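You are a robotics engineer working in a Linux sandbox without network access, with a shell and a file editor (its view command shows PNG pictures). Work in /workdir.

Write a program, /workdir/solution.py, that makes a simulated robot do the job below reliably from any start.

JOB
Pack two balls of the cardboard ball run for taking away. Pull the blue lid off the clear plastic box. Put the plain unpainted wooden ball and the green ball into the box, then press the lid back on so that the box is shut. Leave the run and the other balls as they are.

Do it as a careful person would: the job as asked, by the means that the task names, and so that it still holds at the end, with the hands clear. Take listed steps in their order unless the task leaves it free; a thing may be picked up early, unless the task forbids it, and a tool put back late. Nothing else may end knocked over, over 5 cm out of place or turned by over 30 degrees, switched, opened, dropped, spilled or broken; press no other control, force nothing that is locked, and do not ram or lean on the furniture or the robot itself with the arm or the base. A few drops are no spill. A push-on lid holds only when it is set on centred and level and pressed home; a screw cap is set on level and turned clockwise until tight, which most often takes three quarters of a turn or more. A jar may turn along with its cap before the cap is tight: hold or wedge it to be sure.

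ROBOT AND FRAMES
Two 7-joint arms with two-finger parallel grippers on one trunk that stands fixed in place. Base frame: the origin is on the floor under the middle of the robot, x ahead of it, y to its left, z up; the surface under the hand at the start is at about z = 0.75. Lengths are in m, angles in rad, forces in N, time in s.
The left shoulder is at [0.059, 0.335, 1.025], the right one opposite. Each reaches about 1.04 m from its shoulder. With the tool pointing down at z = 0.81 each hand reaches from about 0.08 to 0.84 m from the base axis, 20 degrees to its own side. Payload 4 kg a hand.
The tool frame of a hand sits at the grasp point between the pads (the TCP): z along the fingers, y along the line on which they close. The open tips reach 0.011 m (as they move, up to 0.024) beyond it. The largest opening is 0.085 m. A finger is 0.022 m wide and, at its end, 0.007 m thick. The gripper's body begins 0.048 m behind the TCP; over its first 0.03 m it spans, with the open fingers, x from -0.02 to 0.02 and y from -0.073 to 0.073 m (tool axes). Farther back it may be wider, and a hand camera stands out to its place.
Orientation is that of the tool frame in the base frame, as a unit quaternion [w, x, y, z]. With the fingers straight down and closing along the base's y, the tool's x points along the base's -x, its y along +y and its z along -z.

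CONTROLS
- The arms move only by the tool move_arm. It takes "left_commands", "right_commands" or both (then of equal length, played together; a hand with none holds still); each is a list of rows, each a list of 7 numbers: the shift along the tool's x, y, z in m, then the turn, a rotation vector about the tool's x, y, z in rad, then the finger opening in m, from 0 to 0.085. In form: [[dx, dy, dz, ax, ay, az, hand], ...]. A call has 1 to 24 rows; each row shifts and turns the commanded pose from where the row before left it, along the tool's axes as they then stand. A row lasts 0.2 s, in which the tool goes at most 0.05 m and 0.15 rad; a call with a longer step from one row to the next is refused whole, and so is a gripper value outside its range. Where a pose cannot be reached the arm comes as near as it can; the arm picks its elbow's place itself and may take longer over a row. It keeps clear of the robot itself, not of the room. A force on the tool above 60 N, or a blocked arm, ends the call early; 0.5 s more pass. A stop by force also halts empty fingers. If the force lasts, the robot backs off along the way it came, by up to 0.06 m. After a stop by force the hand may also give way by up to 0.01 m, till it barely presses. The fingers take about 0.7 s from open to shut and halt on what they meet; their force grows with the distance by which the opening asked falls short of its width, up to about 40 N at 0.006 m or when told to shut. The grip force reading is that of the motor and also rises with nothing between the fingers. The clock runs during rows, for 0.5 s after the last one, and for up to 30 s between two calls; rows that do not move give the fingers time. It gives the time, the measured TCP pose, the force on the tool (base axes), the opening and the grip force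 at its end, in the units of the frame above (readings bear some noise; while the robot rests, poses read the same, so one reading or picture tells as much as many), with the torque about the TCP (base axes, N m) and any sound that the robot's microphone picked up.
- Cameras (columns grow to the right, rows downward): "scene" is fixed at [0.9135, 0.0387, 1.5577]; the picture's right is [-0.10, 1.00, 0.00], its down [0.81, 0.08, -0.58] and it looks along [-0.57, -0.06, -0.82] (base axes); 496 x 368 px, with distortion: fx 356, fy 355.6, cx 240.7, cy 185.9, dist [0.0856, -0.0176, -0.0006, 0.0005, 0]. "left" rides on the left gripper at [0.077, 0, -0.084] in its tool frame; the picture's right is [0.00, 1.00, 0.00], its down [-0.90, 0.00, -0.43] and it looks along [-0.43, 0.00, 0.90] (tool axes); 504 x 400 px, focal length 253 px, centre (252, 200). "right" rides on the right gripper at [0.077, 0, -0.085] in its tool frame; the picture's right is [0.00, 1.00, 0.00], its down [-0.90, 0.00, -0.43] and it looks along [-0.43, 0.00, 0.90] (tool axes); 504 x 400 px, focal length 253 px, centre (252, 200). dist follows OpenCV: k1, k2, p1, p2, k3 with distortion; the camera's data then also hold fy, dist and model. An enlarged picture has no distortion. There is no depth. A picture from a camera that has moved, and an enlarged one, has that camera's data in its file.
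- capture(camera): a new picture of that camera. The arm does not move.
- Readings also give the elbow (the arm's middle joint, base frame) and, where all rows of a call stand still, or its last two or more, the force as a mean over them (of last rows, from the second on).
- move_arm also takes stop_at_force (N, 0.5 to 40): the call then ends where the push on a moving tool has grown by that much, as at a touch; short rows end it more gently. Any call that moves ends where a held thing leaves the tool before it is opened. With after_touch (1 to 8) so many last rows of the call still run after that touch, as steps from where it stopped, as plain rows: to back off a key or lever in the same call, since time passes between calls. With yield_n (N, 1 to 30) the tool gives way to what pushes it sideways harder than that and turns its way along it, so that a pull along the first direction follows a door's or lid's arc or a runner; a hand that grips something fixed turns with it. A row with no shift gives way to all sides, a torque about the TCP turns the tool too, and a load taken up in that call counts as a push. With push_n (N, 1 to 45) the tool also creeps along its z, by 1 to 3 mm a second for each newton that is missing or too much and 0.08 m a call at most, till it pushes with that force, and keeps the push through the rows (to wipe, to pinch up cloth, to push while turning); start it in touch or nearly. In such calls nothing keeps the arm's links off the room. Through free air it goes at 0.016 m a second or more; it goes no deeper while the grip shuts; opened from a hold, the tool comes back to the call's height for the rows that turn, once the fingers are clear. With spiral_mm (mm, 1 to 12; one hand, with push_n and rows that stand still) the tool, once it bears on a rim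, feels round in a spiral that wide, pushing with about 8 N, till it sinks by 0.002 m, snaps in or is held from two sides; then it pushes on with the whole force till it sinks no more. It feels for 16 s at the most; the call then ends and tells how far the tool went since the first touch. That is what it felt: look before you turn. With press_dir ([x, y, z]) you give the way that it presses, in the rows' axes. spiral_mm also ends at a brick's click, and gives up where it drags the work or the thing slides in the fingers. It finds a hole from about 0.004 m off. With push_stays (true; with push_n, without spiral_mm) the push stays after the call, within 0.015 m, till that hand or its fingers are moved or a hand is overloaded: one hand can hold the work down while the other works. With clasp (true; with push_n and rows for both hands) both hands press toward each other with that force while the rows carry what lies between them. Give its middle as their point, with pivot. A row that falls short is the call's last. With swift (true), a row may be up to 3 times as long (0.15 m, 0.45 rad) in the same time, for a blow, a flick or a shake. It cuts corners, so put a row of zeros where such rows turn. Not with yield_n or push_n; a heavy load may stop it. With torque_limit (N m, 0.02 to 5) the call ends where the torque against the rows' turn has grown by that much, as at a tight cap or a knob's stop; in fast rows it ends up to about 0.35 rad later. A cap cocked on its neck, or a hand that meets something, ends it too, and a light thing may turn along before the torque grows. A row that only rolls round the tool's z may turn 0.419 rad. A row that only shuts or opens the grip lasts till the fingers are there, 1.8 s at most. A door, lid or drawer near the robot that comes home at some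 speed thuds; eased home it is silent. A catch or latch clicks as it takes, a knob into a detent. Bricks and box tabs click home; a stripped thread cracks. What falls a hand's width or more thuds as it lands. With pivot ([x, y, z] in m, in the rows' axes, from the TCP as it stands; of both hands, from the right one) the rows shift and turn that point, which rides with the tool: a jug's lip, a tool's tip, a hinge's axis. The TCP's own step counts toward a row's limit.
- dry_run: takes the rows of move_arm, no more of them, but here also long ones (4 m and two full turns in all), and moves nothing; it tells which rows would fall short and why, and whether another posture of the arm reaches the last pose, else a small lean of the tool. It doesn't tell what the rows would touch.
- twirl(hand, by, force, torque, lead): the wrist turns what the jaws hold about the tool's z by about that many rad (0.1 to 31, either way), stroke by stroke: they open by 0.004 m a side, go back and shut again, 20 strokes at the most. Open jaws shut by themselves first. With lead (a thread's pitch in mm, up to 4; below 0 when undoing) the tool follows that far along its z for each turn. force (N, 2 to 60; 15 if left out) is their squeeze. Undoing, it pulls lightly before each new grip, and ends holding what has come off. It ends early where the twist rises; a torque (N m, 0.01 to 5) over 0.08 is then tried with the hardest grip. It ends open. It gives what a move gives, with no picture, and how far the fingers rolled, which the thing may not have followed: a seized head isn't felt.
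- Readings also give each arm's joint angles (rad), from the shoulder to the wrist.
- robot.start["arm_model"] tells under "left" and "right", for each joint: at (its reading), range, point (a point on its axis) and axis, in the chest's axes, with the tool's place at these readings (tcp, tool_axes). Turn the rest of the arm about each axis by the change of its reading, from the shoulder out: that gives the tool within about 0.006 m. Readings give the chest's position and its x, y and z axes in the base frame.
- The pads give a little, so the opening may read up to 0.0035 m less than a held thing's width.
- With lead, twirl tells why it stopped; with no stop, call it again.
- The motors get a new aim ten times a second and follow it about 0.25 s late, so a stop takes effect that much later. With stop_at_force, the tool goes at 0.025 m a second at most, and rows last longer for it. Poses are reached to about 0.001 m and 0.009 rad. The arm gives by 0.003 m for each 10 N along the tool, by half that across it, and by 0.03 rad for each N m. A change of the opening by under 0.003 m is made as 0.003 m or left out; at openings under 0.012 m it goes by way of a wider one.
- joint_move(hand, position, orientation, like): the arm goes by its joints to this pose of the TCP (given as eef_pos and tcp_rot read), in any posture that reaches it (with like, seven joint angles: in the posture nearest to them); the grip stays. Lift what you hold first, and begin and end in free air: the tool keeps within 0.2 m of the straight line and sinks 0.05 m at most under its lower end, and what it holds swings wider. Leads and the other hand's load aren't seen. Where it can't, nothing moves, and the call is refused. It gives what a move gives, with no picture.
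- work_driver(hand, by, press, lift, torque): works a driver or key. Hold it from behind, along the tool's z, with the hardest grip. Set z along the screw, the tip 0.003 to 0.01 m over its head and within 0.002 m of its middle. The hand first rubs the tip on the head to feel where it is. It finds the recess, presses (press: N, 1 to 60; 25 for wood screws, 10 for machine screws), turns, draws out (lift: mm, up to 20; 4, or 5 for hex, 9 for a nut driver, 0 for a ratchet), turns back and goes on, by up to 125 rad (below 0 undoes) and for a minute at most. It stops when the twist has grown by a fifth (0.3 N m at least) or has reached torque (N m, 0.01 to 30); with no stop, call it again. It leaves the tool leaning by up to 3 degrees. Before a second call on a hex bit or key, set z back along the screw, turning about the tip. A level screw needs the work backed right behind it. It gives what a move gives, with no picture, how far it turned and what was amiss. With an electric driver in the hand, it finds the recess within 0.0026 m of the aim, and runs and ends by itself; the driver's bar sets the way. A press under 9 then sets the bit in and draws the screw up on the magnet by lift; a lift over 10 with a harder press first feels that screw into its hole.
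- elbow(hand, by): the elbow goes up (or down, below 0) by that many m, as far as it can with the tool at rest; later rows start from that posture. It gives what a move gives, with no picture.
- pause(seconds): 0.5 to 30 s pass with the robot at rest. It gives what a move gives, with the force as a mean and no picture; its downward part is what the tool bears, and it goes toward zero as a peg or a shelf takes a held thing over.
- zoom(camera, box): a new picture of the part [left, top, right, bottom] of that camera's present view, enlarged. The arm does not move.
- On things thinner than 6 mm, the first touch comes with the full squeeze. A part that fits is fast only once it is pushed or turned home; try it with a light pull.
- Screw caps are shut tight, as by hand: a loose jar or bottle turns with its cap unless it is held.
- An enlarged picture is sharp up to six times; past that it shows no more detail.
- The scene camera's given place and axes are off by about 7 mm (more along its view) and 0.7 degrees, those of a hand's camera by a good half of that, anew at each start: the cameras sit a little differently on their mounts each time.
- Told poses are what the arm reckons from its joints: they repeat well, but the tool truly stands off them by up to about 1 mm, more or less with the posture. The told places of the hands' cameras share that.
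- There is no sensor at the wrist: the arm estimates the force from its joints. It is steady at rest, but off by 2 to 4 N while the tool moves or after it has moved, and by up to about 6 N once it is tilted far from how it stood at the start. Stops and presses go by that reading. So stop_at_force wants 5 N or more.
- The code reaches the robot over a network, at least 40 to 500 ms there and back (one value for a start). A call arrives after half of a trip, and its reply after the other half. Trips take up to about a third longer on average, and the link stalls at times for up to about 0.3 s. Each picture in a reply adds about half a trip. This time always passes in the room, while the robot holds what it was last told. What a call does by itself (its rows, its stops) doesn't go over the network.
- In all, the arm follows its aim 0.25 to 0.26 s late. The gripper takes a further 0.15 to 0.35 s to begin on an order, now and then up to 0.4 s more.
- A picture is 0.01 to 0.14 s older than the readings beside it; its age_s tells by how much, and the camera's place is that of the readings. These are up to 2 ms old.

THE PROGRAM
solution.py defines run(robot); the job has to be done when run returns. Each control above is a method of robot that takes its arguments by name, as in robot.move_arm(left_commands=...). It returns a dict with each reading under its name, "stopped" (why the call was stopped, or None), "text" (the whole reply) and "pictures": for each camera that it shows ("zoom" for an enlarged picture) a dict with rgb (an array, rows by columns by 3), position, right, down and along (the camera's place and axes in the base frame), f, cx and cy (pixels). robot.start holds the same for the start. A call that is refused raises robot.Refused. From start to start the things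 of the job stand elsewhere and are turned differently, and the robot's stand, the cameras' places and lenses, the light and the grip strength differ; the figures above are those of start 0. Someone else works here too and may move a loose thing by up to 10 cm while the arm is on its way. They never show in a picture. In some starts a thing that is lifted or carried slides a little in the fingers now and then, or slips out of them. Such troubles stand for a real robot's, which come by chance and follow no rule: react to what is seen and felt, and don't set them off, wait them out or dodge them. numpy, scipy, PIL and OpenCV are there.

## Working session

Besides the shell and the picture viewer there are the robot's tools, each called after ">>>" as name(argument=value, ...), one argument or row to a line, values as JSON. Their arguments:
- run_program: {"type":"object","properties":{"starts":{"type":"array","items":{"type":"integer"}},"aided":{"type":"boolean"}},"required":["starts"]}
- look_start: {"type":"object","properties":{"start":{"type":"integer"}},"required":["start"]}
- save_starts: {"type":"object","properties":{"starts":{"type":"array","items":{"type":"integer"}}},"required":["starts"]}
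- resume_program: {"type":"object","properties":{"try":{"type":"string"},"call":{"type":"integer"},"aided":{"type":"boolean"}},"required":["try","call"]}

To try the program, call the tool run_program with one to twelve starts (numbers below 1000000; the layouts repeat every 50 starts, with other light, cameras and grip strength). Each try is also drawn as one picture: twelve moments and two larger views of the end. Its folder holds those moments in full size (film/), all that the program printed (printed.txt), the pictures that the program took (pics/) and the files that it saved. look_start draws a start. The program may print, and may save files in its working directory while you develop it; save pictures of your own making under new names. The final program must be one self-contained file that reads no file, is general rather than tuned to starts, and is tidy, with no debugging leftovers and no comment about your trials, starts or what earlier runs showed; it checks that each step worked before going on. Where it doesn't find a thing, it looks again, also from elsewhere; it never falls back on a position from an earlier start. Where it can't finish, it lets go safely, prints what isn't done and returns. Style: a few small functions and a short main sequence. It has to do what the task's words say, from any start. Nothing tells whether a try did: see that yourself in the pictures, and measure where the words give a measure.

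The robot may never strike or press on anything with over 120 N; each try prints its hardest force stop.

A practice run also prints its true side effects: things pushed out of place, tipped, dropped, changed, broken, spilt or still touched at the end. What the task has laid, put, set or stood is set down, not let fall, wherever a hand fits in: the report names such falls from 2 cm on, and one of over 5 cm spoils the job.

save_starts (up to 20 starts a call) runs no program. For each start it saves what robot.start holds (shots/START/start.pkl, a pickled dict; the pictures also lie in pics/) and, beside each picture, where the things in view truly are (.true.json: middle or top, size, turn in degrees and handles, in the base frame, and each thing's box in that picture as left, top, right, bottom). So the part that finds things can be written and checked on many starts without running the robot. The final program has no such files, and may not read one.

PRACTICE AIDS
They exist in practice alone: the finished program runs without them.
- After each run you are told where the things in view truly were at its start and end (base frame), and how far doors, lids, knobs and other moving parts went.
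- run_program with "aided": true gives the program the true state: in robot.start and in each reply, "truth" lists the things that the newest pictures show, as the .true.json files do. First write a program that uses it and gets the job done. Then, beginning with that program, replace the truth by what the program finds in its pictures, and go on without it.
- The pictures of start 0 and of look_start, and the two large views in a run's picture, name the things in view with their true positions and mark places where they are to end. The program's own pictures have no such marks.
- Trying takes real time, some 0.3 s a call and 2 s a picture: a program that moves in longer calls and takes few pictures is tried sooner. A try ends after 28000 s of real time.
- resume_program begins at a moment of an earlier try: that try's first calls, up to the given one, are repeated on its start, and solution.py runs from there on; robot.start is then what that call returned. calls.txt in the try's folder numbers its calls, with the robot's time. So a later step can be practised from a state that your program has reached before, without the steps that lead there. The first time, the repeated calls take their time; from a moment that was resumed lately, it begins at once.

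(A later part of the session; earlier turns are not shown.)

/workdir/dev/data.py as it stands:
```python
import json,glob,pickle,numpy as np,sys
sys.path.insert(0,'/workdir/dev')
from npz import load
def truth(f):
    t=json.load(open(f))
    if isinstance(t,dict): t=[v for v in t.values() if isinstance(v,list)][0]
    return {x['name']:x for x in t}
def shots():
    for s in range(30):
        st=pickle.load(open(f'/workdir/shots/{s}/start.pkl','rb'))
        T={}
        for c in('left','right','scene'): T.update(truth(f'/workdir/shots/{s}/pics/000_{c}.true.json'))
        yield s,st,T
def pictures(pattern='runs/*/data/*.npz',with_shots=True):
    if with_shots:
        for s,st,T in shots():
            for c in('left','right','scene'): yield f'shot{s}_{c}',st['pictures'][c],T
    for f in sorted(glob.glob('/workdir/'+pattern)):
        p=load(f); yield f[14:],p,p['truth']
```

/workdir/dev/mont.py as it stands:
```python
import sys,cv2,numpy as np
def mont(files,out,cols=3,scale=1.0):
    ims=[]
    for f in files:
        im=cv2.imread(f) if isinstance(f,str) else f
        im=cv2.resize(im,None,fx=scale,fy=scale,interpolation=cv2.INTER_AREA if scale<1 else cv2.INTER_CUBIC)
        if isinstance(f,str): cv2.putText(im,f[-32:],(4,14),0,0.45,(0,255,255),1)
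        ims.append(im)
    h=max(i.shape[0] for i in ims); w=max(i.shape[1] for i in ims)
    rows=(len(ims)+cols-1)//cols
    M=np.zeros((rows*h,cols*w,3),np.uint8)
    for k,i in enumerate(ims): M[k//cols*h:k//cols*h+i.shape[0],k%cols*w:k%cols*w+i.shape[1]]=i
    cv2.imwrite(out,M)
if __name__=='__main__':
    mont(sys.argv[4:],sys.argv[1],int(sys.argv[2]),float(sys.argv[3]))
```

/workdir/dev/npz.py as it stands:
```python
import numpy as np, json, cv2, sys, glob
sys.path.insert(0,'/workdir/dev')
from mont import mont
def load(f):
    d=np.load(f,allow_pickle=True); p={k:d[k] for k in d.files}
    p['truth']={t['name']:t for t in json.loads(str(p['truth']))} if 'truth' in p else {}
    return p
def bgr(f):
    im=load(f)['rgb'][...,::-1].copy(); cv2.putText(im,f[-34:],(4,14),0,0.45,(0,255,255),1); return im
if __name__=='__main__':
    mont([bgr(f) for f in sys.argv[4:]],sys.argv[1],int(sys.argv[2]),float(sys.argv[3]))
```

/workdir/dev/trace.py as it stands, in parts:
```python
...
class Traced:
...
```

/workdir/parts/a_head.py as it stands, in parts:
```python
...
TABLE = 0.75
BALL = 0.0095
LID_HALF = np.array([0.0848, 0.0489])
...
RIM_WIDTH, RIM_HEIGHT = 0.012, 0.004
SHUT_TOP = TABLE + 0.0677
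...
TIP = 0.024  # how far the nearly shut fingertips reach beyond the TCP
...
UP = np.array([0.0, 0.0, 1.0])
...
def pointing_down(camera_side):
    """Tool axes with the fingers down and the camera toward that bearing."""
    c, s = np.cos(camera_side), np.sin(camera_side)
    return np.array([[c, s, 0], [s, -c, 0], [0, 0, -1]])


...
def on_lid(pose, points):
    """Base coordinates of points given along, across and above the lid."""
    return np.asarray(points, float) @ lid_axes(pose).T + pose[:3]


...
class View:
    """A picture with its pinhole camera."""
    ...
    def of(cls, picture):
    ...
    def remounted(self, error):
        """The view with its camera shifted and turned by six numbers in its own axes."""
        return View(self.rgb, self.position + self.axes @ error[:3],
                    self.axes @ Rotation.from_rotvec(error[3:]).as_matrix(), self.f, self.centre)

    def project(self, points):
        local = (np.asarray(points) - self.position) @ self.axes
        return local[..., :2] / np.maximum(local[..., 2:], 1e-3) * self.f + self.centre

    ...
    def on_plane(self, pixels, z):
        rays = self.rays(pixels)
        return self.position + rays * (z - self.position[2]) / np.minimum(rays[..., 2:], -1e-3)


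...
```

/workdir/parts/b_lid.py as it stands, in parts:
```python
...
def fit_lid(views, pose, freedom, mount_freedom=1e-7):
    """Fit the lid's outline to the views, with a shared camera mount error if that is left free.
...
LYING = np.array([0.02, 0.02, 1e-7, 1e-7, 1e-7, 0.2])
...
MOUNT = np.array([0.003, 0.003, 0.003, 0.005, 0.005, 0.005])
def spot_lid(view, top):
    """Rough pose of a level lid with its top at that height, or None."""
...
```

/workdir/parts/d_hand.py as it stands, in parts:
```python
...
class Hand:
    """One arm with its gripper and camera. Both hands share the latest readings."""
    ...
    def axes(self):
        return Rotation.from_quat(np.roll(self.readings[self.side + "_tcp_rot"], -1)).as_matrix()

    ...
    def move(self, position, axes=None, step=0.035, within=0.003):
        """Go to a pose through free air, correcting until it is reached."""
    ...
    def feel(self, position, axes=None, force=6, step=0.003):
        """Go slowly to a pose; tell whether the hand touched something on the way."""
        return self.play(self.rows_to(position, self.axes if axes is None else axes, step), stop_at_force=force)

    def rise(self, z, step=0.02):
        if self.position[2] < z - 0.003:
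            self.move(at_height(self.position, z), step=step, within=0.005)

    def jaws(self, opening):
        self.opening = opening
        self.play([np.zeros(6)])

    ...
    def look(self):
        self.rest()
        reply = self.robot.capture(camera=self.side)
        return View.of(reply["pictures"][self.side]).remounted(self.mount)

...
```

View /workdir/view/a.png

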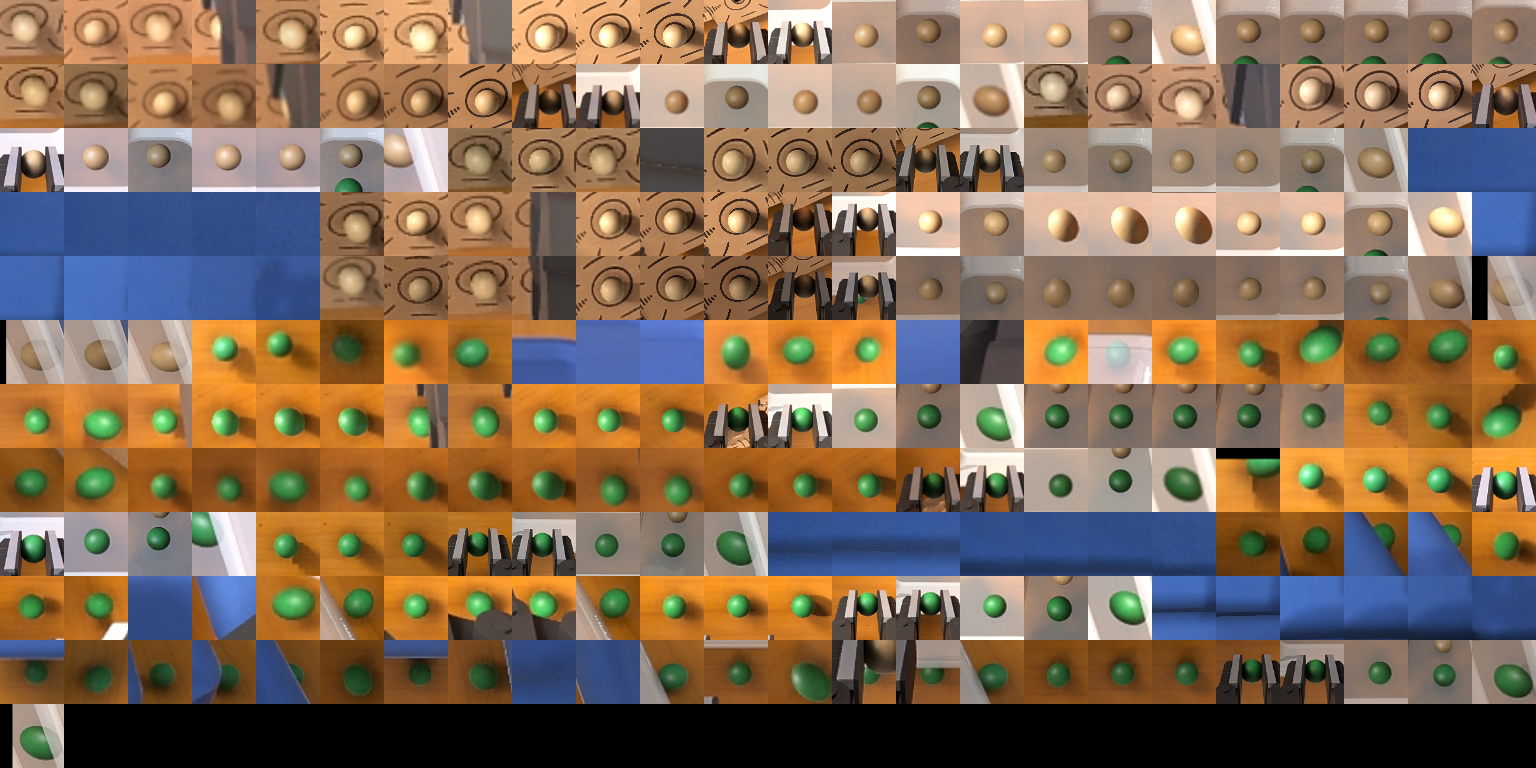

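```bash
cd /workdir; cat > parts/c_ball.py <<'E'
# ---------------------------------------------------------------- seeing the balls

def is_green(rgb):
    red, green, blue = np.moveaxis(rgb, -1, 0)
    return (green > 1.15 * red + 3) & (green > 1.15 * blue + 3)


def is_wooden(rgb):
    red, green, blue = np.moveaxis(rgb, -1, 0)
    return (green > 0.68 * red) & (green < 1.02 * red) & (blue > 0.5 * green) & (blue < 0.9 * green) & (red > 45)


BALL_COLOURS = {"wooden ball": is_wooden, "green ball": is_green}


def pick(image, pixels):
    """Values of an image of up to four channels at rows of fractional pixels."""
    pixels = pixels.astype(np.float32)
    return np.concatenate([cv2.remap(image, part, None, cv2.INTER_LINEAR)
                           for part in np.array_split(pixels, len(pixels) // 30000 + 1)])


def circles(view, centres, scale, count):
    """Pixels round each ball's middle, at that share of its outline's radius."""
    rays = centres - view.position
    first = np.cross(view.axes[:, 1], rays)
    second = np.cross(rays, first)
    first, second = (v / np.linalg.norm(v, axis=1, keepdims=True) for v in (first, second))
    angles = np.linspace(0, 2 * np.pi, count, endpoint=False)[:, None]
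    return view.project(centres[:, None] + scale * BALL * (np.cos(angles) * first[:, None]
                                                           + np.sin(angles) * second[:, None]))


def outline_edges(view, centres, blur, count):
    """How strongly the picture changes across, and not along, each piece of each ball's outline."""
    red, green, blue = np.moveaxis(np.log(cv2.GaussianBlur(view.rgb, (0, 0), blur) + 15), -1, 0)
    tints = blur * np.dstack([green, 3 * (green - red), 1.5 * (blue - green)])
    pixels = circles(view, centres, 1.0, count)
    down, right = (pick(slope, pixels) for slope in np.gradient(tints, axis=(0, 1)))
    tangent = np.roll(pixels, 1, axis=1) - np.roll(pixels, -1, axis=1)
    tangent /= np.linalg.norm(tangent, axis=2, keepdims=True)
    across = np.linalg.norm(right * tangent[..., 1:] - down * tangent[..., :1], axis=2)
    along = np.linalg.norm(right * tangent[..., :1] + down * tangent[..., 1:], axis=2)
    return np.maximum(across - 1.5 * along, 0)


def colour_share(view, centres, name):
    inside = np.concatenate([circles(view, centres, scale, 8) for scale in (0.35, 0.7)], axis=1)
    return BALL_COLOURS[name](pick(view.rgb, inside)).mean(axis=1)


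def spot_balls(view, name):
    """Rough places, best first, of round things of that ball's size and colour."""
    rows, columns = np.nonzero(BALL_COLOURS[name](cv2.blur(view.rgb, (5, 5))))
    centres = view.on_plane(np.column_stack([columns, rows]), TABLE + 2 * BALL)
    centres = centres[np.linalg.norm(centres - view.position, axis=1) < view.f * BALL / 4]
    if not len(centres):
        return []
    edges = outline_edges(view, centres, 1.0, 20)
    scores = (edges / (edges + 0.02)).mean(axis=1) * colour_share(view, centres, name)
    found = []
    while len(found) < 3 and scores.max() > 0.3:
        found.append((centres[scores.argmax()], scores.max()))
        scores[np.linalg.norm(centres - found[-1][0], axis=1) < 2 * BALL] = 0
    return found


def fit_ball(view, centre, name):
    """The ball's middle from its outline in an enlarged view, or None if no such ball is there."""
    ray = centre - view.position
    distance = np.linalg.norm(ray)
    grid = np.stack(np.meshgrid(*[np.arange(-6, 7)] * 3), -1).reshape(-1, 3)
    for step in (0.0007, 0.0002, 0.00006):
        ray = centre - view.position
        centres = view.position + (ray + step * grid[:, :2] @ view.axes.T[:2]) * (1 + step / BALL * grid[:, 2:] / 2)
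        edges = outline_edges(view, centres, max(1.5, 0.7 * step * view.f / distance), 48)
        best = (edges / (edges + 0.02)).mean(axis=1).argmax()
        centre = centres[best]
    return centre, np.mean(edges[best] > 0.006), colour_share(view, centre[None], name)[0]
E
cat > dev/tb.py <<'E'
import sys,time; sys.path.insert(0,'dev')
from data import *
exec(open('parts/a_head.py').read()+open('parts/c_ball.py').read())
np.set_printoptions(suppress=True,precision=4,linewidth=170)
mode=sys.argv[1]
for n,p,T in pictures(with_shots=mode=='shots',pattern='runs/*/data/*.npz' if mode!='shots' else 'none'):
    if 'scene' in n: continue
    v=View.of(p)
    if mode=='zoom':
        if 'zoom' not in n: continue
        k=min([k for k in BALL_COLOURS if k in T],key=lambda k:np.linalg.norm(v.project(np.array(T[k]['centre']))-[252,200]))
        c=np.array(T[k]['centre'])
        g=v.on_plane(v.project(c),TABLE+2*BALL)
        t=time.time(); f=fit_ball(v,g,k)
        print(n,k,(f[0]-c)*1000,f[1:],round(time.time()-t,2)); continue
    if 'zoom' in n or (mode=='runs' and 'left' not in n): continue
    out=[]
    for k in BALL_COLOURS:
        f=spot_balls(v,k)
        tr=v.project(np.array(T[k]['centre'])) if k in T else np.array([-999,-999])
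        out.append((k[0],'in' if (0<tr[0]<504 and 0<tr[1]<400) else '--',[('*' if np.linalg.norm(v.project(c)-tr)<20 else '')+f'{s:.2f}' for c,s in f]))
    print(n[-34:],*out)
E
python3 dev/tb.py zoom; python3 dev/tb.py runs | sed 's/data.//; s/_left_left.npz//' | tr -d "'(),"
```

```text
012_start21/data/055_left_zoom.npz wooden ball [2.5294 0.9337 2.0464] (np.float64(1.0), np.float64(1.0)) 0.13
012_start21/data/080_left_zoom.npz green ball [ 3.5852 -0.8534  0.0503] (np.float64(1.0), np.float64(1.0)) 0.11
014_start14/data/057_left_zoom.npz wooden ball [-7.8723  3.3932 22.6486] (np.float64(0.8541666666666666), np.float64(1.0)) 0.12
014_start14/data/082_left_zoom.npz green ball [4.8653 2.0302 3.0325] (np.float64(1.0), np.float64(1.0)) 0.12
014_start2/data/057_left_zoom.npz wooden ball [-8.0729  4.8514 13.8688] (np.float64(1.0), np.float64(1.0)) 0.12
014_start2/data/085_left_zoom.npz green ball [-5.6852  0.0171 12.0738] (np.float64(1.0), np.float64(1.0)) 0.1
014_start23/data/056_left_zoom.npz wooden ball [ 0.6132 -2.4493 -1.0002] (np.float64(1.0), np.float64(1.0)) 0.09
014_start23/data/081_left_zoom.npz green ball [ 2.2689 -2.071  -3.146 ] (np.float64(1.0), np.float64(1.0)) 0.09
014_start5/data/059_left_zoom.npz wooden ball [ 0.6617  2.4879 -3.4263] (np.float64(1.0), np.float64(1.0)) 0.09
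014_start5/data/084_left_zoom.npz green ball [ 0.8078  2.2406 -6.7795] (np.float64(1.0), np.float64(1.0)) 0.09
014_start8/data/057_left_zoom.npz wooden ball [ 3.7028  1.8405 -3.0095] (np.float64(0.9791666666666666), np.float64(1.0)) 0.09
014_start8/data/084_left_zoom.npz green ball [ 4.1573  2.093  -6.7527] (np.float64(1.0), np.float64(1.0)) 0.09
011_start1/021 w in [*0.85 0.47 0.44] g in [*0.96 0.38 0.38]
011_start1/024 w in [*0.82 *0.52 0.48] g in [*0.96]
011_start1/027 w -- [0.48 0.47 0.35] g in [*0.96]
011_start1/038 w -- [] g in []
011_start1/045 w -- [0.38 0.38 0.36] g in [*0.96]
011_start1/050 w in [*0.56 0.50 0.44] g in [*0.97]
012_start21/021 w in [*0.87 0.63 0.59] g in [*0.97]
012_start21/024 w in [*0.89 0.51 0.49] g in [*0.97]
012_start21/027 w -- [0.47 0.46 0.45] g in [*0.97]
012_start21/036 w -- [0.31 0.31] g -- []
012_start21/043 w -- [0.48 0.41 0.39] g -- []
012_start21/048 w in [0.43 0.42 0.42] g in [*0.97]
012_start21/051 w in [*0.69 0.69 0.66] g in [*0.97]
012_start21/054 w in [*0.66 0.60 0.59] g in [*0.96]
012_start21/062 w in [*0.61 0.58 0.54] g in [*0.96]
012_start21/065 w in [*0.70 *0.44 0.44] g in [*0.87]
012_start21/071 w in [*0.84 0.53 0.52] g in [*0.97]
012_start21/076 w -- [0.66 0.55 0.54] g in [*0.97]
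012_start21/079 w -- [0.61 0.48 0.47] g in [*0.96]
012_start21/087 w -- [0.49 0.48 0.47] g in [*0.81 *0.48]
012_start21/090 w in [*0.85 0.49 0.38] g in [*0.78 *0.37]
012_start21/096 w in [*0.85 0.47 0.40] g in [*0.95]
012_start21/101 w in [*0.80 0.48 0.43] g in [*0.83]
013_start21/004 w -- [0.46 0.44 0.40] g -- []
013_start21/008 w -- [0.46 0.42 0.40] g -- []
013_start21/012 w -- [0.46 0.42 0.41] g -- []
013_start21/016 w -- [0.45 0.43 0.40] g -- []
013_start21/020 w -- [0.45 0.42 0.41] g -- []
014_start14/021 w in [*0.87 0.54 0.48] g in [*0.96 0.36 0.34]
014_start14/024 w in [*0.86 0.50 0.44] g in [*0.97]
014_start14/027 w -- [0.38 0.38 0.37] g in [*0.97]
014_start14/038 w -- [0.51 0.39 0.36] g -- []
014_start14/045 w -- [0.42 0.40 0.34] g -- []
014_start14/050 w in [0.44 *0.39 0.37] g in [*0.97]
014_start14/053 w in [*0.73 0.52 0.50] g in [*0.96]
014_start14/056 w in [*0.74 0.48 0.47] g in [*0.95]
014_start14/064 w in [*0.60 0.50 0.49] g in [*0.96]
014_start14/067 w in [*0.72 0.37 0.36] g in [*0.96]
014_start14/073 w in [*0.84 0.42 0.42] g in [*0.96]
014_start14/078 w -- [0.62 0.54 0.54] g in [*0.96]
014_start14/081 w -- [0.51 0.47 0.44] g in [*0.96]
014_start14/089 w -- [0.48 0.45 0.44] g in [*0.82 0.32]
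014_start14/092 w in [*0.90 0.39 0.37] g in [*0.64 0.48]
014_start14/098 w in [*0.89 0.42 0.42] g in [*0.93]
014_start14/103 w in [*0.90 0.43 0.38] g in [*0.91]
014_start2/021 w in [*0.88 0.50 0.49] g in []
014_start2/024 w in [*0.88 0.54 0.54] g -- []
014_start2/027 w -- [0.42 0.37 0.36] g in [*0.97]
014_start2/038 w -- [0.39 0.37 0.31] g -- []
014_start2/045 w -- [0.39 0.38 0.35] g in []
014_start2/050 w in [0.56 0.45 0.44] g -- []
014_start2/053 w in [*0.72 0.59 0.57] g -- []
014_start2/056 w in [*0.75 0.52 0.50] g -- []
014_start2/067 w in [*0.72 0.50 0.50] g -- []
014_start2/070 w in [*0.64 0.42 *0.41] g -- []
014_start2/076 w in [*0.80 0.44 0.43] g -- []
014_start2/081 w -- [0.40 0.39 0.37] g in [*0.96]
014_start2/084 w -- [] g in [*0.97]
014_start2/091 w -- [0.41] g in [*0.68 *0.50]
014_start2/094 w in [*0.80 0.48 0.42] g in [*0.71 *0.45]
014_start2/100 w in [*0.80 0.43 0.41] g in [*0.96]
014_start2/105 w in [*0.66 0.41 0.40] g in [*0.84]
014_start23/021 w in [*0.85 0.51 0.48] g -- []
014_start23/024 w in [*0.81 0.48 *0.47] g -- []
014_start23/027 w -- [0.36 0.35 0.34] g in [*0.97]
014_start23/037 w -- [] g -- []
014_start23/044 w -- [0.36 0.33 0.33] g in []
014_start23/049 w in [0.51 0.49 0.49] g -- []
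014_start23/052 w in [*0.79 0.50 0.50] g -- []
014_start23/055 w in [*0.80 0.53 0.49] g -- []
014_start23/063 w in [*0.70 0.48 0.47] g -- []
014_start23/066 w in [*0.77 0.56 0.42] g -- []
014_start23/072 w in [*0.85 0.44 0.42] g -- []
014_start23/077 w -- [0.49 0.48 0.42] g in [*0.97]
014_start23/080 w -- [] g in [*0.96]
014_start23/088 w -- [0.35] g in [*0.82]
014_start23/091 w in [*0.85 0.46 0.42] g in [*0.72 *0.37]
014_start23/097 w in [*0.85 0.51 0.43] g in [*0.95]
014_start23/102 w in [*0.87 0.33 0.33] g in [*0.84]
014_start5/021 w in [*0.84 0.58 0.51] g in [*0.96]
014_start5/024 w in [*0.85 *0.51 0.45] g in [*0.96]
014_start5/027 w -- [0.42 0.37 0.37] g in [*0.97]
014_start5/040 w -- [0.38 0.32 0.32] g in []
014_start5/047 w -- [0.39 0.37 0.37] g in [*0.97]
014_start5/052 w in [0.54 0.43 0.41] g in [*0.97]
014_start5/055 w in [*0.76 0.53 0.53] g -- []
014_start5/058 w in [*0.78 0.56 0.51] g -- []
014_start5/066 w in [0.59 0.54 0.53] g -- []
014_start5/069 w in [*0.77 0.42 0.35] g in [*0.85]
014_start5/075 w in [*0.79 0.41 0.35] g in [*0.95]
014_start5/080 w in [*0.72 0.55 0.49] g in [*0.96 0.40 0.33]
014_start5/083 w in [*0.56 0.40 0.39] g in [*0.94]
014_start5/091 w in [*0.54 0.45 0.43] g in [*0.84]
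014_start5/094 w in [*0.83 0.59 0.46] g in [*0.76]
014_start5/100 w in [*0.83 0.48 0.42] g in [*0.93]
014_start5/105 w in [*0.85 0.41 0.37] g in [*0.86]
014_start8/021 w in [*0.82 0.46 0.43] g in [*0.97]
014_start8/024 w in [*0.84 0.47 0.46] g in [*0.95]
014_start8/027 w -- [0.37 0.36 0.34] g in [*0.96]
014_start8/038 w -- [0.37] g in []
014_start8/045 w -- [0.42 0.34 0.34] g -- []
014_start8/050 w in [0.47 0.44 0.43] g in [*0.96]
014_start8/053 w in [*0.79 0.50 0.50] g in [*0.96]
014_start8/056 w in [*0.79 0.54 0.50] g -- []
014_start8/066 w in [0.53 0.50 0.47] g -- []
014_start8/069 w in [*0.72 0.35 0.34] g in []
014_start8/075 w in [*0.79 0.45 0.34] g in [*0.59]
014_start8/080 w in [*0.80 0.53 0.51] g in [*0.97]
014_start8/083 w in [*0.75 0.50 0.45] g in [*0.95]
014_start8/092 w in [*0.76 0.50 0.44] g in [*0.86]
014_start8/095 w in [*0.80 0.44 0.44] g in [*0.78 *0.36]
014_start8/101 w in [*0.81 0.48 0.45] g in [*0.94]
014_start8/106 w in [*0.82 0.43 0.39] g in [*0.94]
015_start8/002 w in [] g -- []
015_start8/004 w in [] g -- []
015_start8/006 w in [] g -- []
015_start8/008 w in [] g in []
015_start8/010 w in [*0.41 0.33 0.33] g in [*0.60]
```

```bash
cd /workdir; cat > dev/tz.py <<'E'
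import sys,time; sys.path.insert(0,'dev')
from data import *
from mont import mont
exec(open('parts/a_head.py').read()+open('parts/c_ball.py').read())
np.set_printoptions(suppress=True,precision=4,linewidth=170)
ims=[]
for n,p,T in pictures(with_shots=False,pattern='runs/01[24]*/data/*zoom.npz'):
    v=View.of(p)
    k=min([k for k in BALL_COLOURS if k in T],key=lambda k:np.linalg.norm(v.project(np.array(T[k]['centre']))-[252,200]))
    c=np.array(T[k]['centre'])
    g=v.on_plane(v.project(c),TABLE+2*BALL)
    f=fit_ball(v,g,k)
    im=v.rgb.astype(np.uint8)[...,::-1].copy()
    for q in circles(v,f[0][None],1,48)[0]: cv2.circle(im,tuple(np.round(q).astype(int)),1,(0,0,255),-1)
    for q in circles(v,c[None],1,24)[0]: cv2.circle(im,tuple(np.round(q).astype(int)),1,(255,0,0),-1)
    print(n,v.f,v.rgb.shape,np.linalg.norm(c-v.position),(f[0]-c)@v.axes*1000)
    ims.append(im[80:320,130:380])
mont(ims,'view/a.png',6,1.0)
E
python3 dev/tz.py; grep -h CAL runs/012*/printed.txt runs/014_start{14,2,23,5,8}/printed.txt -A1 | grep -v '#'
```

```text
012_start21/data/055_left_zoom.npz 1263.8 (400, 504, 3) 0.18852193506327053 [ 1.9065  2.7722 -0.3721]
012_start21/data/080_left_zoom.npz 1263.8 (400, 504, 3) 0.187198530977142 [1.114  2.9852 1.8533]
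014_start14/data/057_left_zoom.npz 1263.8 (400, 504, 3) 0.18719436423140517 [  0.1826   4.0117 -23.881 ]
014_start14/data/082_left_zoom.npz 1263.8 (400, 504, 3) 0.18708332368225664 [ 4.2466  4.1218 -1.399 ]
014_start2/data/057_left_zoom.npz 1263.8 (400, 504, 3) 0.18752509165442366 [  0.7041  -0.1905 -16.7497]
014_start2/data/085_left_zoom.npz 1263.8 (400, 504, 3) 0.1862596306234929 [ -0.0018   0.0441 -13.3452]
014_start23/data/056_left_zoom.npz 1263.8 (400, 504, 3) 0.18659740083934714 [-2.0232  0.7839  1.6336]
014_start23/data/081_left_zoom.npz 1263.8 (400, 504, 3) 0.18761910883489458 [-2.0748  0.6896  3.8149]
014_start5/data/059_left_zoom.npz 1263.8 (400, 504, 3) 0.18878638722111293 [ 2.4877 -2.5683  2.3625]
014_start5/data/084_left_zoom.npz 1263.8 (400, 504, 3) 0.18729121709252683 [ 2.2015 -2.1864  6.4814]
014_start8/data/057_left_zoom.npz 1263.8 (400, 504, 3) 0.18858117615499168 [3.4353 0.0231 3.7887]
014_start8/data/084_left_zoom.npz 1263.8 (400, 504, 3) 0.18697812706303374 [2.0917 0.8733 7.8817]
CAL right [ 0.5009 -0.0996  0.8177  0.      0.      1.5747] [ 1.7 -0.4  4.4 -2.2 -4.7  0.8] 0.7125
--
CAL left [ 0.5001 -0.0999  0.8177 -0.      0.      1.5795] [-1.8 -3.6  0.2  0.4  0.2  0.4] 0.76875
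--
CAL right [ 0.45   -0.0502  0.8177  0.      0.      1.5664] [-0.6  0.1 -2.   3.   1.6 -0.8] 0.71875
--
CAL left [ 0.4508 -0.0498  0.8177 -0.      0.      1.5646] [-3.6 -4.1  3.6 -1.5  1.1  0.8] 0.7625
--
CAL right [ 0.4502 -0.1012  0.8177 -0.      0.      1.5891] [  2.9   5.2  -1.4   1.5  -4.7 -25.7] 0.71875
--
CAL left [ 0.4506 -0.1003  0.8177 -0.      0.      1.5705] [-1.6 -0.3 15.6 -4.5  4.5  1.5] 0.76875
--
CAL right [ 0.4497 -0.0507  0.8177  0.      0.      1.5824] [  0.1  -0.1   0.2   2.8   0.3 -15.5] 0.7375
--
CAL left [ 0.4499 -0.0493  0.8177  0.      0.      1.5629] [ 1.4 -1.5 -1.7 -2.2  2.1  0.9] 0.775
--
CAL right [ 0.4503 -0.1505  0.8177 -0.      0.      1.5603] [-3.6  0.7  6.9  2.3  7.  21.7] 0.71875
--
CAL left [ 0.4497 -0.1491  0.8177 -0.      0.      1.5577] [-1.7  1.6 -4.5 -1.   1.7  0.9] 0.80625
--
CAL right [ 0.4493 -0.1506  0.8177  0.      0.      1.5742] [-4.4 -3.7 -6.1 -7.9  2.5 -7.6] 0.78125
--
CAL left [ 0.451  -0.1483  0.8177 -0.      0.      1.5702] [-1.8 -0.6 -4.6 -2.1  2.2  1.2] 0.75
```

View /workdir/view/a.png

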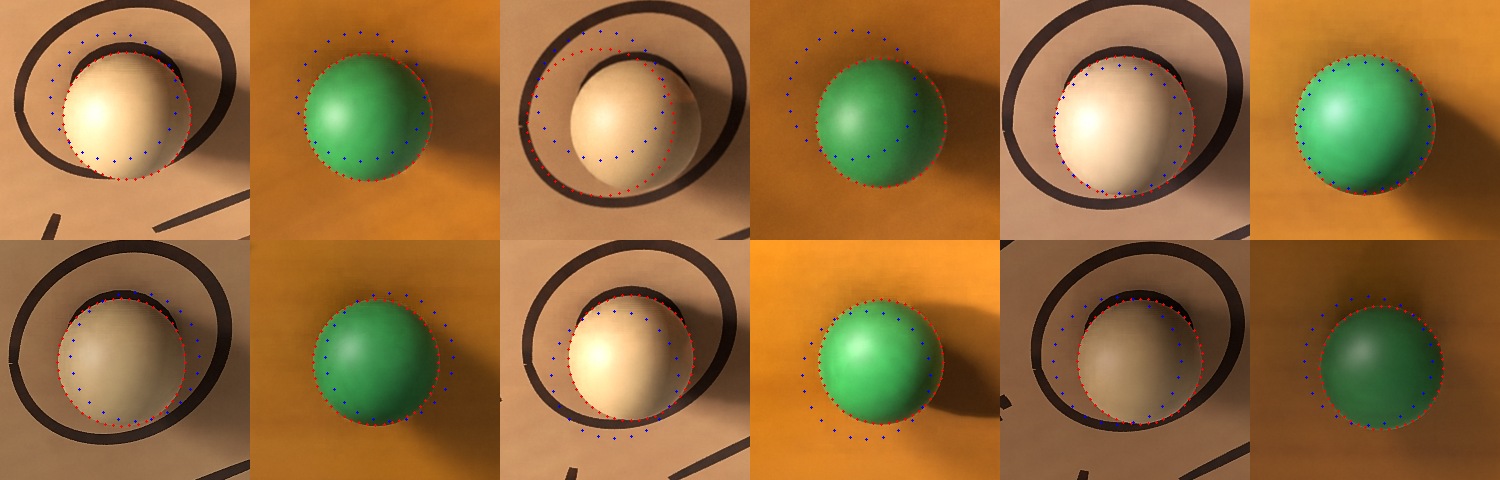

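```bash
cd /workdir; sed -n '/PARKED/,$p' runs/014_start2/printed.txt | cut -c1-170;echo; grep -n -B8 PARKED runs/014_start2/printed.txt | cut -c1-150; python3 - <<'E'
import pickle
st=pickle.load(open('shots/0/start.pkl','rb'))
for h in('left','right'):
    m=st['arm_model'][h]; print(h,[ (j['at'],j['range']) for j in (m['joints'] if 'joints' in m else m) ] if isinstance(m,dict) and 'joints' in m else m)
print([k for k in st])
E
ls runs/014_start2/film
```

```text
PARKED [ 3.2660e-01 -6.0300e-02  7.7700e-01  5.0000e-03  6.0000e-04  1.5741e+00] 1.0
  #106 t=129.6 l [0.283, -0.0572, 0.8087] F=[2, -2, 0] w=0.0284   
  #107 t=131.6 l [0.2836, -0.0575, 0.796] F=[1, -2, 2] w=0.0284 {'stop_at_force': 6} row 6 (left hand): the force on the tool changed by as much as was asked; the c 
  #108 t=132.4 l [0.2836, -0.0573, 0.7966] F=[1, -2, 1] w=0.0284   
  #109 t=133.2 l [0.2836, -0.0575, 0.7967] F=[1, -2, 1] w=0.0284   
  #110 t=134.0 l [0.2837, -0.0575, 0.7979] F=[0, -2, 0] w=0.0284   
  #111 t=135.3 l [0.2837, -0.0576, 0.7979] F=[0, -2, 0] w=0.0164   
  #112 t=136.7 l [0.2837, -0.0576, 0.7982] F=[0, -2, 1] w=0.0000   
TROUBLE no rim

95-  #96 t=117.5 l [0.4507, -0.1126, 0.7774] F=[-1, -2, 2] w=0.0188 {'stop_at_force': 6} row 9 (left hand): the force on the tool changed by as much a
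96-  #97 t=118.9 l [0.4507, -0.1126, 0.7774] F=[0, -2, 1] w=0.0284   
97-  #98 t=120.5 l [0.4507, -0.1128, 0.87] F=[1, -2, 1] w=0.0284   
98-      TRUE green ball [0.451, -0.112, 0.763] 169.0 3
99-  #100 PIC left left
100-  #102 PIC right right
101-  #103 t=126.8 l [0.2831, -0.0393, 0.9174] F=[2, -2, 0] w=0.0284   
102-  #105 PIC left left
103:PARKED [ 3.2660e-01 -6.0300e-02  7.7700e-01  5.0000e-03  6.0000e-04  1.5741e+00] 1.0
left {'at': [-0.27262, 0.3941, -1.05662, 1.40447, 0.34104, 1.53711, 2.38045], 'range': [[-3.05433, 3.05433], [-2.19911, 2.19911], [-3.05433, 3.05433], [0.03491, 2.53073], [-3.05433, 3.05433], [-2.04204, 2.04204], [-3.05433, 3.05433]], 'point': [[0.06, 0.33, -0.1284], [0.0586, 0.3352, 0.0], [0.1346, 0.3631, 0.1943], [0.2083, 0.3804, 0.3906], [0.3551, 0.2324, 0.3858], [0.4317, 0.1592, 0.3823], [0.4316, 0.1591, 0.2148]], 'axis': [[0.0, 0.0, -1.0], [-0.2693, 0.9631, 0.0], [0.3698, 0.1034, 0.9233], [0.6418, 0.6902, -0.3343], [0.7238, -0.6892, -0.0334], [0.6896, 0.7242, 0.0], [0.0002, -0.0002, -1.0]], 'slides': [False, False, False, False, False, False, False], 'tcp': [0.4316, 0.159, 0.0728], 'tool_axes': [[-1.0, -0.0002, -0.0002], [-0.0002, 1.0, -0.0002], [0.0002, -0.0002, -1.0]]}
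right {'at': [-0.24016, 0.28379, -0.85329, 1.44339, 0.2131, 1.51023, 2.53788], 'range': [[-3.05433, 3.05433], [-2.19911, 2.19911], [-3.05433, 3.05433], [0.03491, 2.53073], [-3.05433, 3.05433], [-2.04204, 2.04204], [-3.05433, 3.05433]], 'point': [[0.06, -0.33, -0.1284], [0.0587, -0.3352, 0.0], [0.1144, -0.3554, 0.202], [0.1682, -0.3643, 0.4053], [0.3357, -0.2406, 0.394], [0.4225, -0.1803, 0.3875], [0.4224, -0.1801, 0.2201]], 'axis': [[0.0, 0.0, 1.0], [0.2379, 0.9713, 0.0], [-0.272, 0.0666, -0.96], [-0.5461, 0.8107, 0.211], [-0.8205, -0.5685, 0.0607], [-0.5695, 0.822, -0.0001], [0.0001, 0.0002, 1.0]], 'slides': [False, False, False, False, False, False, False], 'tcp': [0.4224, -0.1802, 0.078], 'tool_axes': [[-1.0, -0.0023, 0.0001], [-0.0023, 1.0, -0.0002], [-0.0001, -0.0002, -1.0]]}
['stopped', 'text', 'time_s', 'left_eef_pos', 'left_tcp_rot', 'left_ft_force', 'left_ft_torque', 'left_grip_width', 'left_grip_force', 'left_joint angles', 'left_elbow', 'right_eef_pos', 'right_tcp_rot', 'right_ft_force', 'right_ft_torque', 'right_grip_width', 'right_grip_force', 'right_joint angles', 'right_elbow', 'chest position', 'chest axes', 'pictures', 'arm_model']
00_0s.png
01_13s.png
02_25s.png
03_39s.png
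04_50s.png
05_62s.png
06_75s.png
07_89s.png
08_99s.png
09_112s.png
10_127s.png
11_137s.png
```

```bash
cd /workdir; cat > dev/e11.py <<'E'
def run(robot):
    robot=Traced(robot)
    rd=dict(robot.start); left,right=Hand(robot,'left',rd),Hand(robot,'right',rd)
    lid=np.array([0.3266,-0.0603,0.777,0,0,1.5741])
    for k in range(3):
        R=pointing_down(lid[5]+np.pi/2)
        p=on_lid(lid,[LID_HALF[0]-RIM_WIDTH/2,0,TIP-RIM_HEIGHT])
        left.opening=0.028
        left.move(p+0.03*UP,R)
        if k==0: left.look()
        left.move(p+0.012*UP,R,within=0.001)
        left.feel(p-0.006*UP,R)
        if k==1: left.jaws(0.016)
        left.jaws(0)
        left.look()
        left.move(left.position+0.025*UP,R,step=0.006)
        left.look()
        left.feel(p-0.004*UP,R)
        left.jaws(0.028)
        left.rise(0.83)
        right.look()
        t=robot.truth['lid']; lid[:2]=t['centre'][:2]
E
cat parts/a_head.py parts/b_lid.py parts/d_hand.py dev/trace.py dev/e11.py > solution.py
```

```text
(no output)
```

>>> resume_program(
  try="014_start2",
  call=105,
  aided=true,
)

```text
start 2: the program ran to its end; ended at 182 s after 46 calls; force stops 0; side effects: stock box is still touched; picture: runs/016_start2/film.png
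truly, at the start (base frame, m): stock box middle [0.45, -0.1, 0.78], turned -90.0 degrees; wooden ball middle [0.724, 0.007, 0.778], turned -90.0 degrees; green ball middle [0.48, 0.244, 0.759], turned 170.0 degrees; lid middle [0.45, -0.1, 0.809], turned -90.0 degrees; space key middle [0.625, 0.304, 0.854], slid to -0.0 (shut 0.0, open 0.002); alt key middle [0.589, 0.356, 0.854], slid to -0.0 (shut 0.0, open 0.002); fn key middle [0.577, 0.373, 0.854], slid to -0.0 (shut 0.0, open 0.002); ctrl key middle [0.565, 0.39, 0.854], slid to -0.0 (shut 0.0, open 0.002); left arrow key middle [0.661, 0.253, 0.854], slid to -0.0 (shut 0.0, open 0.002); V key middle [0.633, 0.333, 0.854], slid to -0.0 (shut 0.0, open 0.002); C key middle [0.623, 0.346, 0.854], slid to -0.0 (shut 0.0, open 0.002); B key middle [0.642, 0.319, 0.854], slid to -0.0 (shut 0.0, open 0.002); up arrow key middle [0.673, 0.236, 0.854], slid to -0.0 (shut 0.0, open 0.002); X key middle [0.613, 0.36, 0.854], slid to -0.0 (shut 0.0, open 0.002); N key middle [0.652, 0.306, 0.854], slid to -0.0 (shut 0.0, open 0.002); Z key middle [0.604, 0.374, 0.854], slid to -0.0 (shut 0.0, open 0.002)
truly, at the end (base frame, m): stock box middle [0.451, -0.099, 0.78], turned -90.0 degrees; wooden ball middle [0.452, -0.072, 0.763], turned -72.0 degrees; green ball middle [0.451, -0.112, 0.763], turned 169.0 degrees; lid middle [0.327, -0.058, 0.768], turned -90.0 degrees; craft stick middle [0.495, -0.5, 0.751], turned -78.0 degrees; carrying handle middle [0.627, 0.242, 0.793], turned to 0.0 degrees (shut 0.0, open 90.0); cardboard ball run middle [0.807, -0.219, 0.855], turned -90.0 degrees; left arrow key middle [0.661, 0.253, 0.854], slid to -0.0 (shut 0.0, open 0.002); up arrow key middle [0.673, 0.236,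 0.854], slid to -0.0 (shut 0.0, open 0.002); down arrow key middle [0.685, 0.219, 0.854], slid to -0.0 (shut 0.0, open 0.002); space key middle [0.625, 0.304, 0.854], slid to -0.0 (shut 0.0, open 0.002); right arrow key middle [0.696, 0.202, 0.854], slid to -0.0 (shut 0.0, open 0.002); alt key middle [0.589, 0.356, 0.854], slid to -0.0 (shut 0.0, open 0.002); full stop key middle [0.68, 0.265, 0.854], slid to -0.0 (shut 0.0, open 0.002); comma key middle [0.671, 0.278, 0.854], slid to -0.0 (shut 0.0, open 0.002); slash key middle [0.69, 0.251, 0.854], slid to -0.0 (shut 0.0, open 0.002)
truly, parts that move: space key slides from 0 (shut) to 2 (open) mm: -0 at the start, -0 to -0 on the way, -0 at the end; alt key slides from 0 (shut) to 2 (open) mm: -0 at the start, -0 to -0 on the way, -0 at the end; fn key slides from 0 (shut) to 2 (open) mm: -0 at the start, -0 to -0 on the way, -0 at the end; ctrl key slides from 0 (shut) to 2 (open) mm: -0 at the start, -0 to -0 on the way, -0 at the end; left arrow key slides from 0 (shut) to 2 (open) mm: -0 at the start, -0 to -0 on the way, -0 at the end; V key slides from 0 (shut) to 2 (open) mm: -0 at the start, -0 to -0 on the way, -0 at the end; C key slides from 0 (shut) to 2 (open) mm: -0 at the start, -0 to -0 on the way, -0 at the end; B key slides from 0 (shut) to 2 (open) mm: -0 at the start, -0 to -0 on the way, -0 at the end
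 w=0.0284 {'stop_at_force': 6} row 7 (left hand): the force on the tool changed by as much as was asked; the c 
  #7 t=138.0 l [0.3269, 0.0183, 0.7967] F=[1, -1, 4] w=0.0120   
  #9 PIC left left
  #10 t=141.0 l [0.3267, 0.018, 0.821] F=[0, 0, 1] w=0.0120   
      TRUE lid [0.326, -0.06, 0.793] -90.0 0
  #12 PIC left left
  #13 t=145.2 l [0.3271, 0.0189, 0.797] F=[1, 0, 1] w=0.0120 {'stop_at_force': 6} row 10 (left hand): the force on the tool changed by as much as was asked; the  
  #14 t=146.4 l [0.3271, 0.0189, 0.797] F=[1, 0, 1] w=0.0281   
  #15 t=147.4 l [0.3264, 0.0184, 0.8304] F=[-1, -1, 2] w=0.0281   
      TRUE lid [0.327, -0.059, 0.768] -90.0 0
  #17 PIC right right
  #18 t=149.6 l [0.3272, 0.0201, 0.8272] F=[0, -1, 0] w=0.0281   
  #19 t=150.4 l [0.3265, 0.0202, 0.8085] F=[0, -1, 0] w=0.0281   
  #20 t=152.3 l [0.327, 0.0193, 0.796] F=[1, 0, 2] w=0.0281 {'stop_at_force': 6} row 6 (left hand): the force on the tool changed by as much as was asked; the c 
  #21 t=153.5 l [0.3267, 0.0192, 0.7965] F=[1, 0, 3] w=0.0156   
  #22 t=154.9 l [0.3268, 0.0191, 0.7968] F=[2, -1, 4] w=0.0120   
  #24 PIC left left
  #25 t=157.9 l [0.3269, 0.0187, 0.8217] F=[1, -1, 0] w=0.0120   
      TRUE lid [0.326, -0.059, 0.792] -90.0 0
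  #27 PIC left left
  #28 t=162.1 l [0.3271, 0.0203, 0.7968] F=[0, 0, 0] w=0.0120 {'stop_at_force': 6} row 10 (left hand): the force on the tool changed by as much as was asked; the  
  #29 t=163.3 l [0.3271, 0.0203, 0.7968] F=[0, -1, 0] w=0.0281   
  #30 t=164.3 l [0.3261, 0.0198, 0.8301] F=[1, -1, 1] w=0.0281   
      TRUE lid [0.327, -0.058, 0.768] -90.0 0
  #32 PIC right right
  #33 t=166.5 l [0.3263, 0.0213, 0.8272] F=[0, -2, 1] w=0.0281   
  #34 t=167.3 l [0.327, 0.0205, 0.8085] F=[0, -2, 1] w=0.0281   
  #35 t=169.3 l [0.3272, 0.0208, 0.7961] F=[0, -1, 1] w=0.0281 {'stop_at_force': 6} row 6 (left hand): the force on the tool changed by as much as was asked; the c 
  #36 t=170.8 l [0.3272, 0.0207, 0.7966] F=[1, -1, 2] w=0.0120   
  #38 PIC left left
  #39 t=173.7 l [0.327, 0.0216, 0.8209] F=[0, -1, 0] w=0.0120   
      TRUE lid [0.327, -0.056, 0.793] -90.0 0
  #41 PIC left left
  #42 t=177.8 l [0.3275, 0.02, 0.7966] F=[2, 0, 1] w=0.0120 {'stop_at_force': 6} row 10 (left hand): the force on the tool changed by as much as was asked; the  
  #43 t=179.2 l [0.3274, 0.02, 0.7966] F=[1, -1, 0] w=0.0281   
  #44 t=180.2 l [0.3273, 0.0197, 0.8309] F=[1, -1, 0] w=0.0281   
      TRUE lid [0.327, -0.058, 0.768] -90.0 0
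  #46 PIC right right
```

```bash
cd /workdir; cat > dev/tc.py <<'E'
import sys,time; sys.path.insert(0,'dev')
from data import *
exec(open('parts/a_head.py').read()+open('parts/b_lid.py').read())
np.set_printoptions(suppress=True,precision=1,linewidth=170)
for r in ['011_start1','012_start21']+[f'014_start{k}' for k in(2,5,8,14,23)]:
    R=[load(f) for f in sorted(glob.glob(f'runs/{r}/data/*right_right.npz'))[:5]]
    L=[load(f) for f in sorted(glob.glob(f'runs/{r}/data/*left_left.npz'))[1:3]]
    c=R[0]['truth']['lid']['centre']; true=np.array([c[0],c[1],SHUT_TOP,0,0,np.pi/2])
    V=[View.of(p) for p in R]
    for tag,M in(('old',MOUNT),('new',np.array([.003,.003,.006,.002,.002,.001]))):
        out=[]
        for idx in([0,1,2],[0,2]):
            l,m,s=fit_lid([V[i] for i in idx],spot_lid(V[idx[-1]],SHUT_TOP),LYING,M)
            l3,_,s3=fit_lid([V[3].remounted(m)],l,LYING)
            out.append(f'{(l3-true)[[0,1,5]]*1000} {s:.2f} {s3:.2f}')
        W=[View.of(p) for p in L]; c=L[0]['truth']['lid']['centre']; t2=np.array([c[0],c[1],SHUT_TOP,0,0,np.pi/2])
        l,m,s=fit_lid(W,spot_lid(W[-1],SHUT_TOP),LYING,M)
        print(r,tag,*out,'L',(l-t2)[[0,1,5]]*1000,m*1000,f'{s:.2f}')
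E
python3 dev/tc.py; grep -h LIFTED runs/014*/printed.txt
```

```text
011_start1 old [-0.3  1.3 -5.5] 0.73 0.70 [-0.1  0.4 -3.8] 0.73 0.71 L [-0.7 -1.4 -5.5] [-4.2 -1.2 -0.7 -5.1  7.7  2.1] 0.74
011_start1 new [-0.2  1.5 -3. ] 0.72 0.70 [-0.   0.6 -2.8] 0.73 0.71 L [-0.7 -1.5 -5.2] [-2.7 -0.4 -0.3 -1.2  1.6  0.1] 0.75
012_start21 old [0.9 0.4 2.4] 0.71 0.68 [ 1.3 -0.2  3.3] 0.72 0.68 L [-0.9 -0.9  8.7] [-1.8 -3.6  0.2  0.4  0.2  0.4] 0.77
012_start21 new [0.9 0.3 1.5] 0.71 0.68 [ 1.2 -0.1  2.6] 0.72 0.68 L [-0.9 -0.9  9. ] [-1.8 -3.7  0.2  0.1  0.1  0. ] 0.77
014_start2 old [-0.4 -1.  12.7] 0.72 0.62 [ 0.  -0.8 -4. ] 0.72 0.68 L [-0.4 -1.3 -0.3] [-1.6 -0.3 15.6 -4.5  4.5  1.5] 0.77
014_start2 new [-0.6 -0.8 -3.8] 0.71 0.67 [-0.1 -0.7 -4.3] 0.72 0.67 L [-0.4 -1.4  0.4] [-0.8  0.4 15.9 -1.1  1.1  0.1] 0.76
014_start5 old [ 0.3 -0.2 -8.1] 0.72 0.68 [ 0.5 -1.   5.9] 0.72 0.67 L [ -0.3  -0.1 -13.1] [-1.7  1.6 -4.5 -1.   1.7  0.9] 0.81
014_start5 new [ 0.6 -0.4  7.1] 0.72 0.67 [ 0.5 -0.9  8.7] 0.72 0.67 L [ -0.3  -0.2 -12.7] [-1.4  1.7 -4.4 -0.3  0.4  0. ] 0.80
014_start8 old [-0.6  0.   4.3] 0.78 0.71 [-0.  -0.7  2.4] 0.78 0.71 L [ 1.   0.7 -0.6] [-1.8 -0.6 -4.6 -2.1  2.2  1.2] 0.75
014_start8 new [-0.5 -0.1  1.1] 0.78 0.71 [ 0.1 -0.9  2.9] 0.78 0.69 L [1.  0.7 0.2] [-1.3 -0.3 -4.5 -0.5  0.6  0.1] 0.74
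014_start14 old [ 0.2 -0.3 -1.8] 0.72 0.70 [ 0.2 -0.5 -0.9] 0.72 0.70 L [ 0.8  0.2 -6.2] [-3.6 -4.1  3.6 -1.5  1.1  0.8] 0.76
014_start14 new [ 0.2 -0.2 -1.5] 0.72 0.70 [ 0.2 -0.3 -1.2] 0.72 0.70 L [ 0.8  0.2 -5.6] [-3.4 -3.9  3.6 -0.2  0.2  0. ] 0.76
014_start23 old [-0.5 -0.3 10.5] 0.74 0.71 [-0.2 -0.2  2.1] 0.74 0.72 L [-0.1  0.7 -7.9] [ 1.4 -1.5 -1.7 -2.2  2.1  0.9] 0.78
014_start23 new [-0.5 -0.1  1.8] 0.73 0.72 [-0.1 -0.1  2.2] 0.74 0.72 L [-0.1  0.7 -7.4] [ 1.9 -1.1 -1.6 -0.6  0.5  0.1] 0.78
LIFTED [ 0.0002 -0.0002  0.0283 -0.002   0.0015 -0.0057]
LIFTED [ 0.0002 -0.0001  0.028  -0.0004 -0.0037 -0.0024]
LIFTED [-0.0004 -0.0003  0.0284 -0.0035 -0.01   -0.002 ]
LIFTED [-0.0011  0.0002  0.0285 -0.0111 -0.0052 -0.0055]
LIFTED [ 0.0002  0.0003  0.0283 -0.0063  0.001  -0.0023]
```

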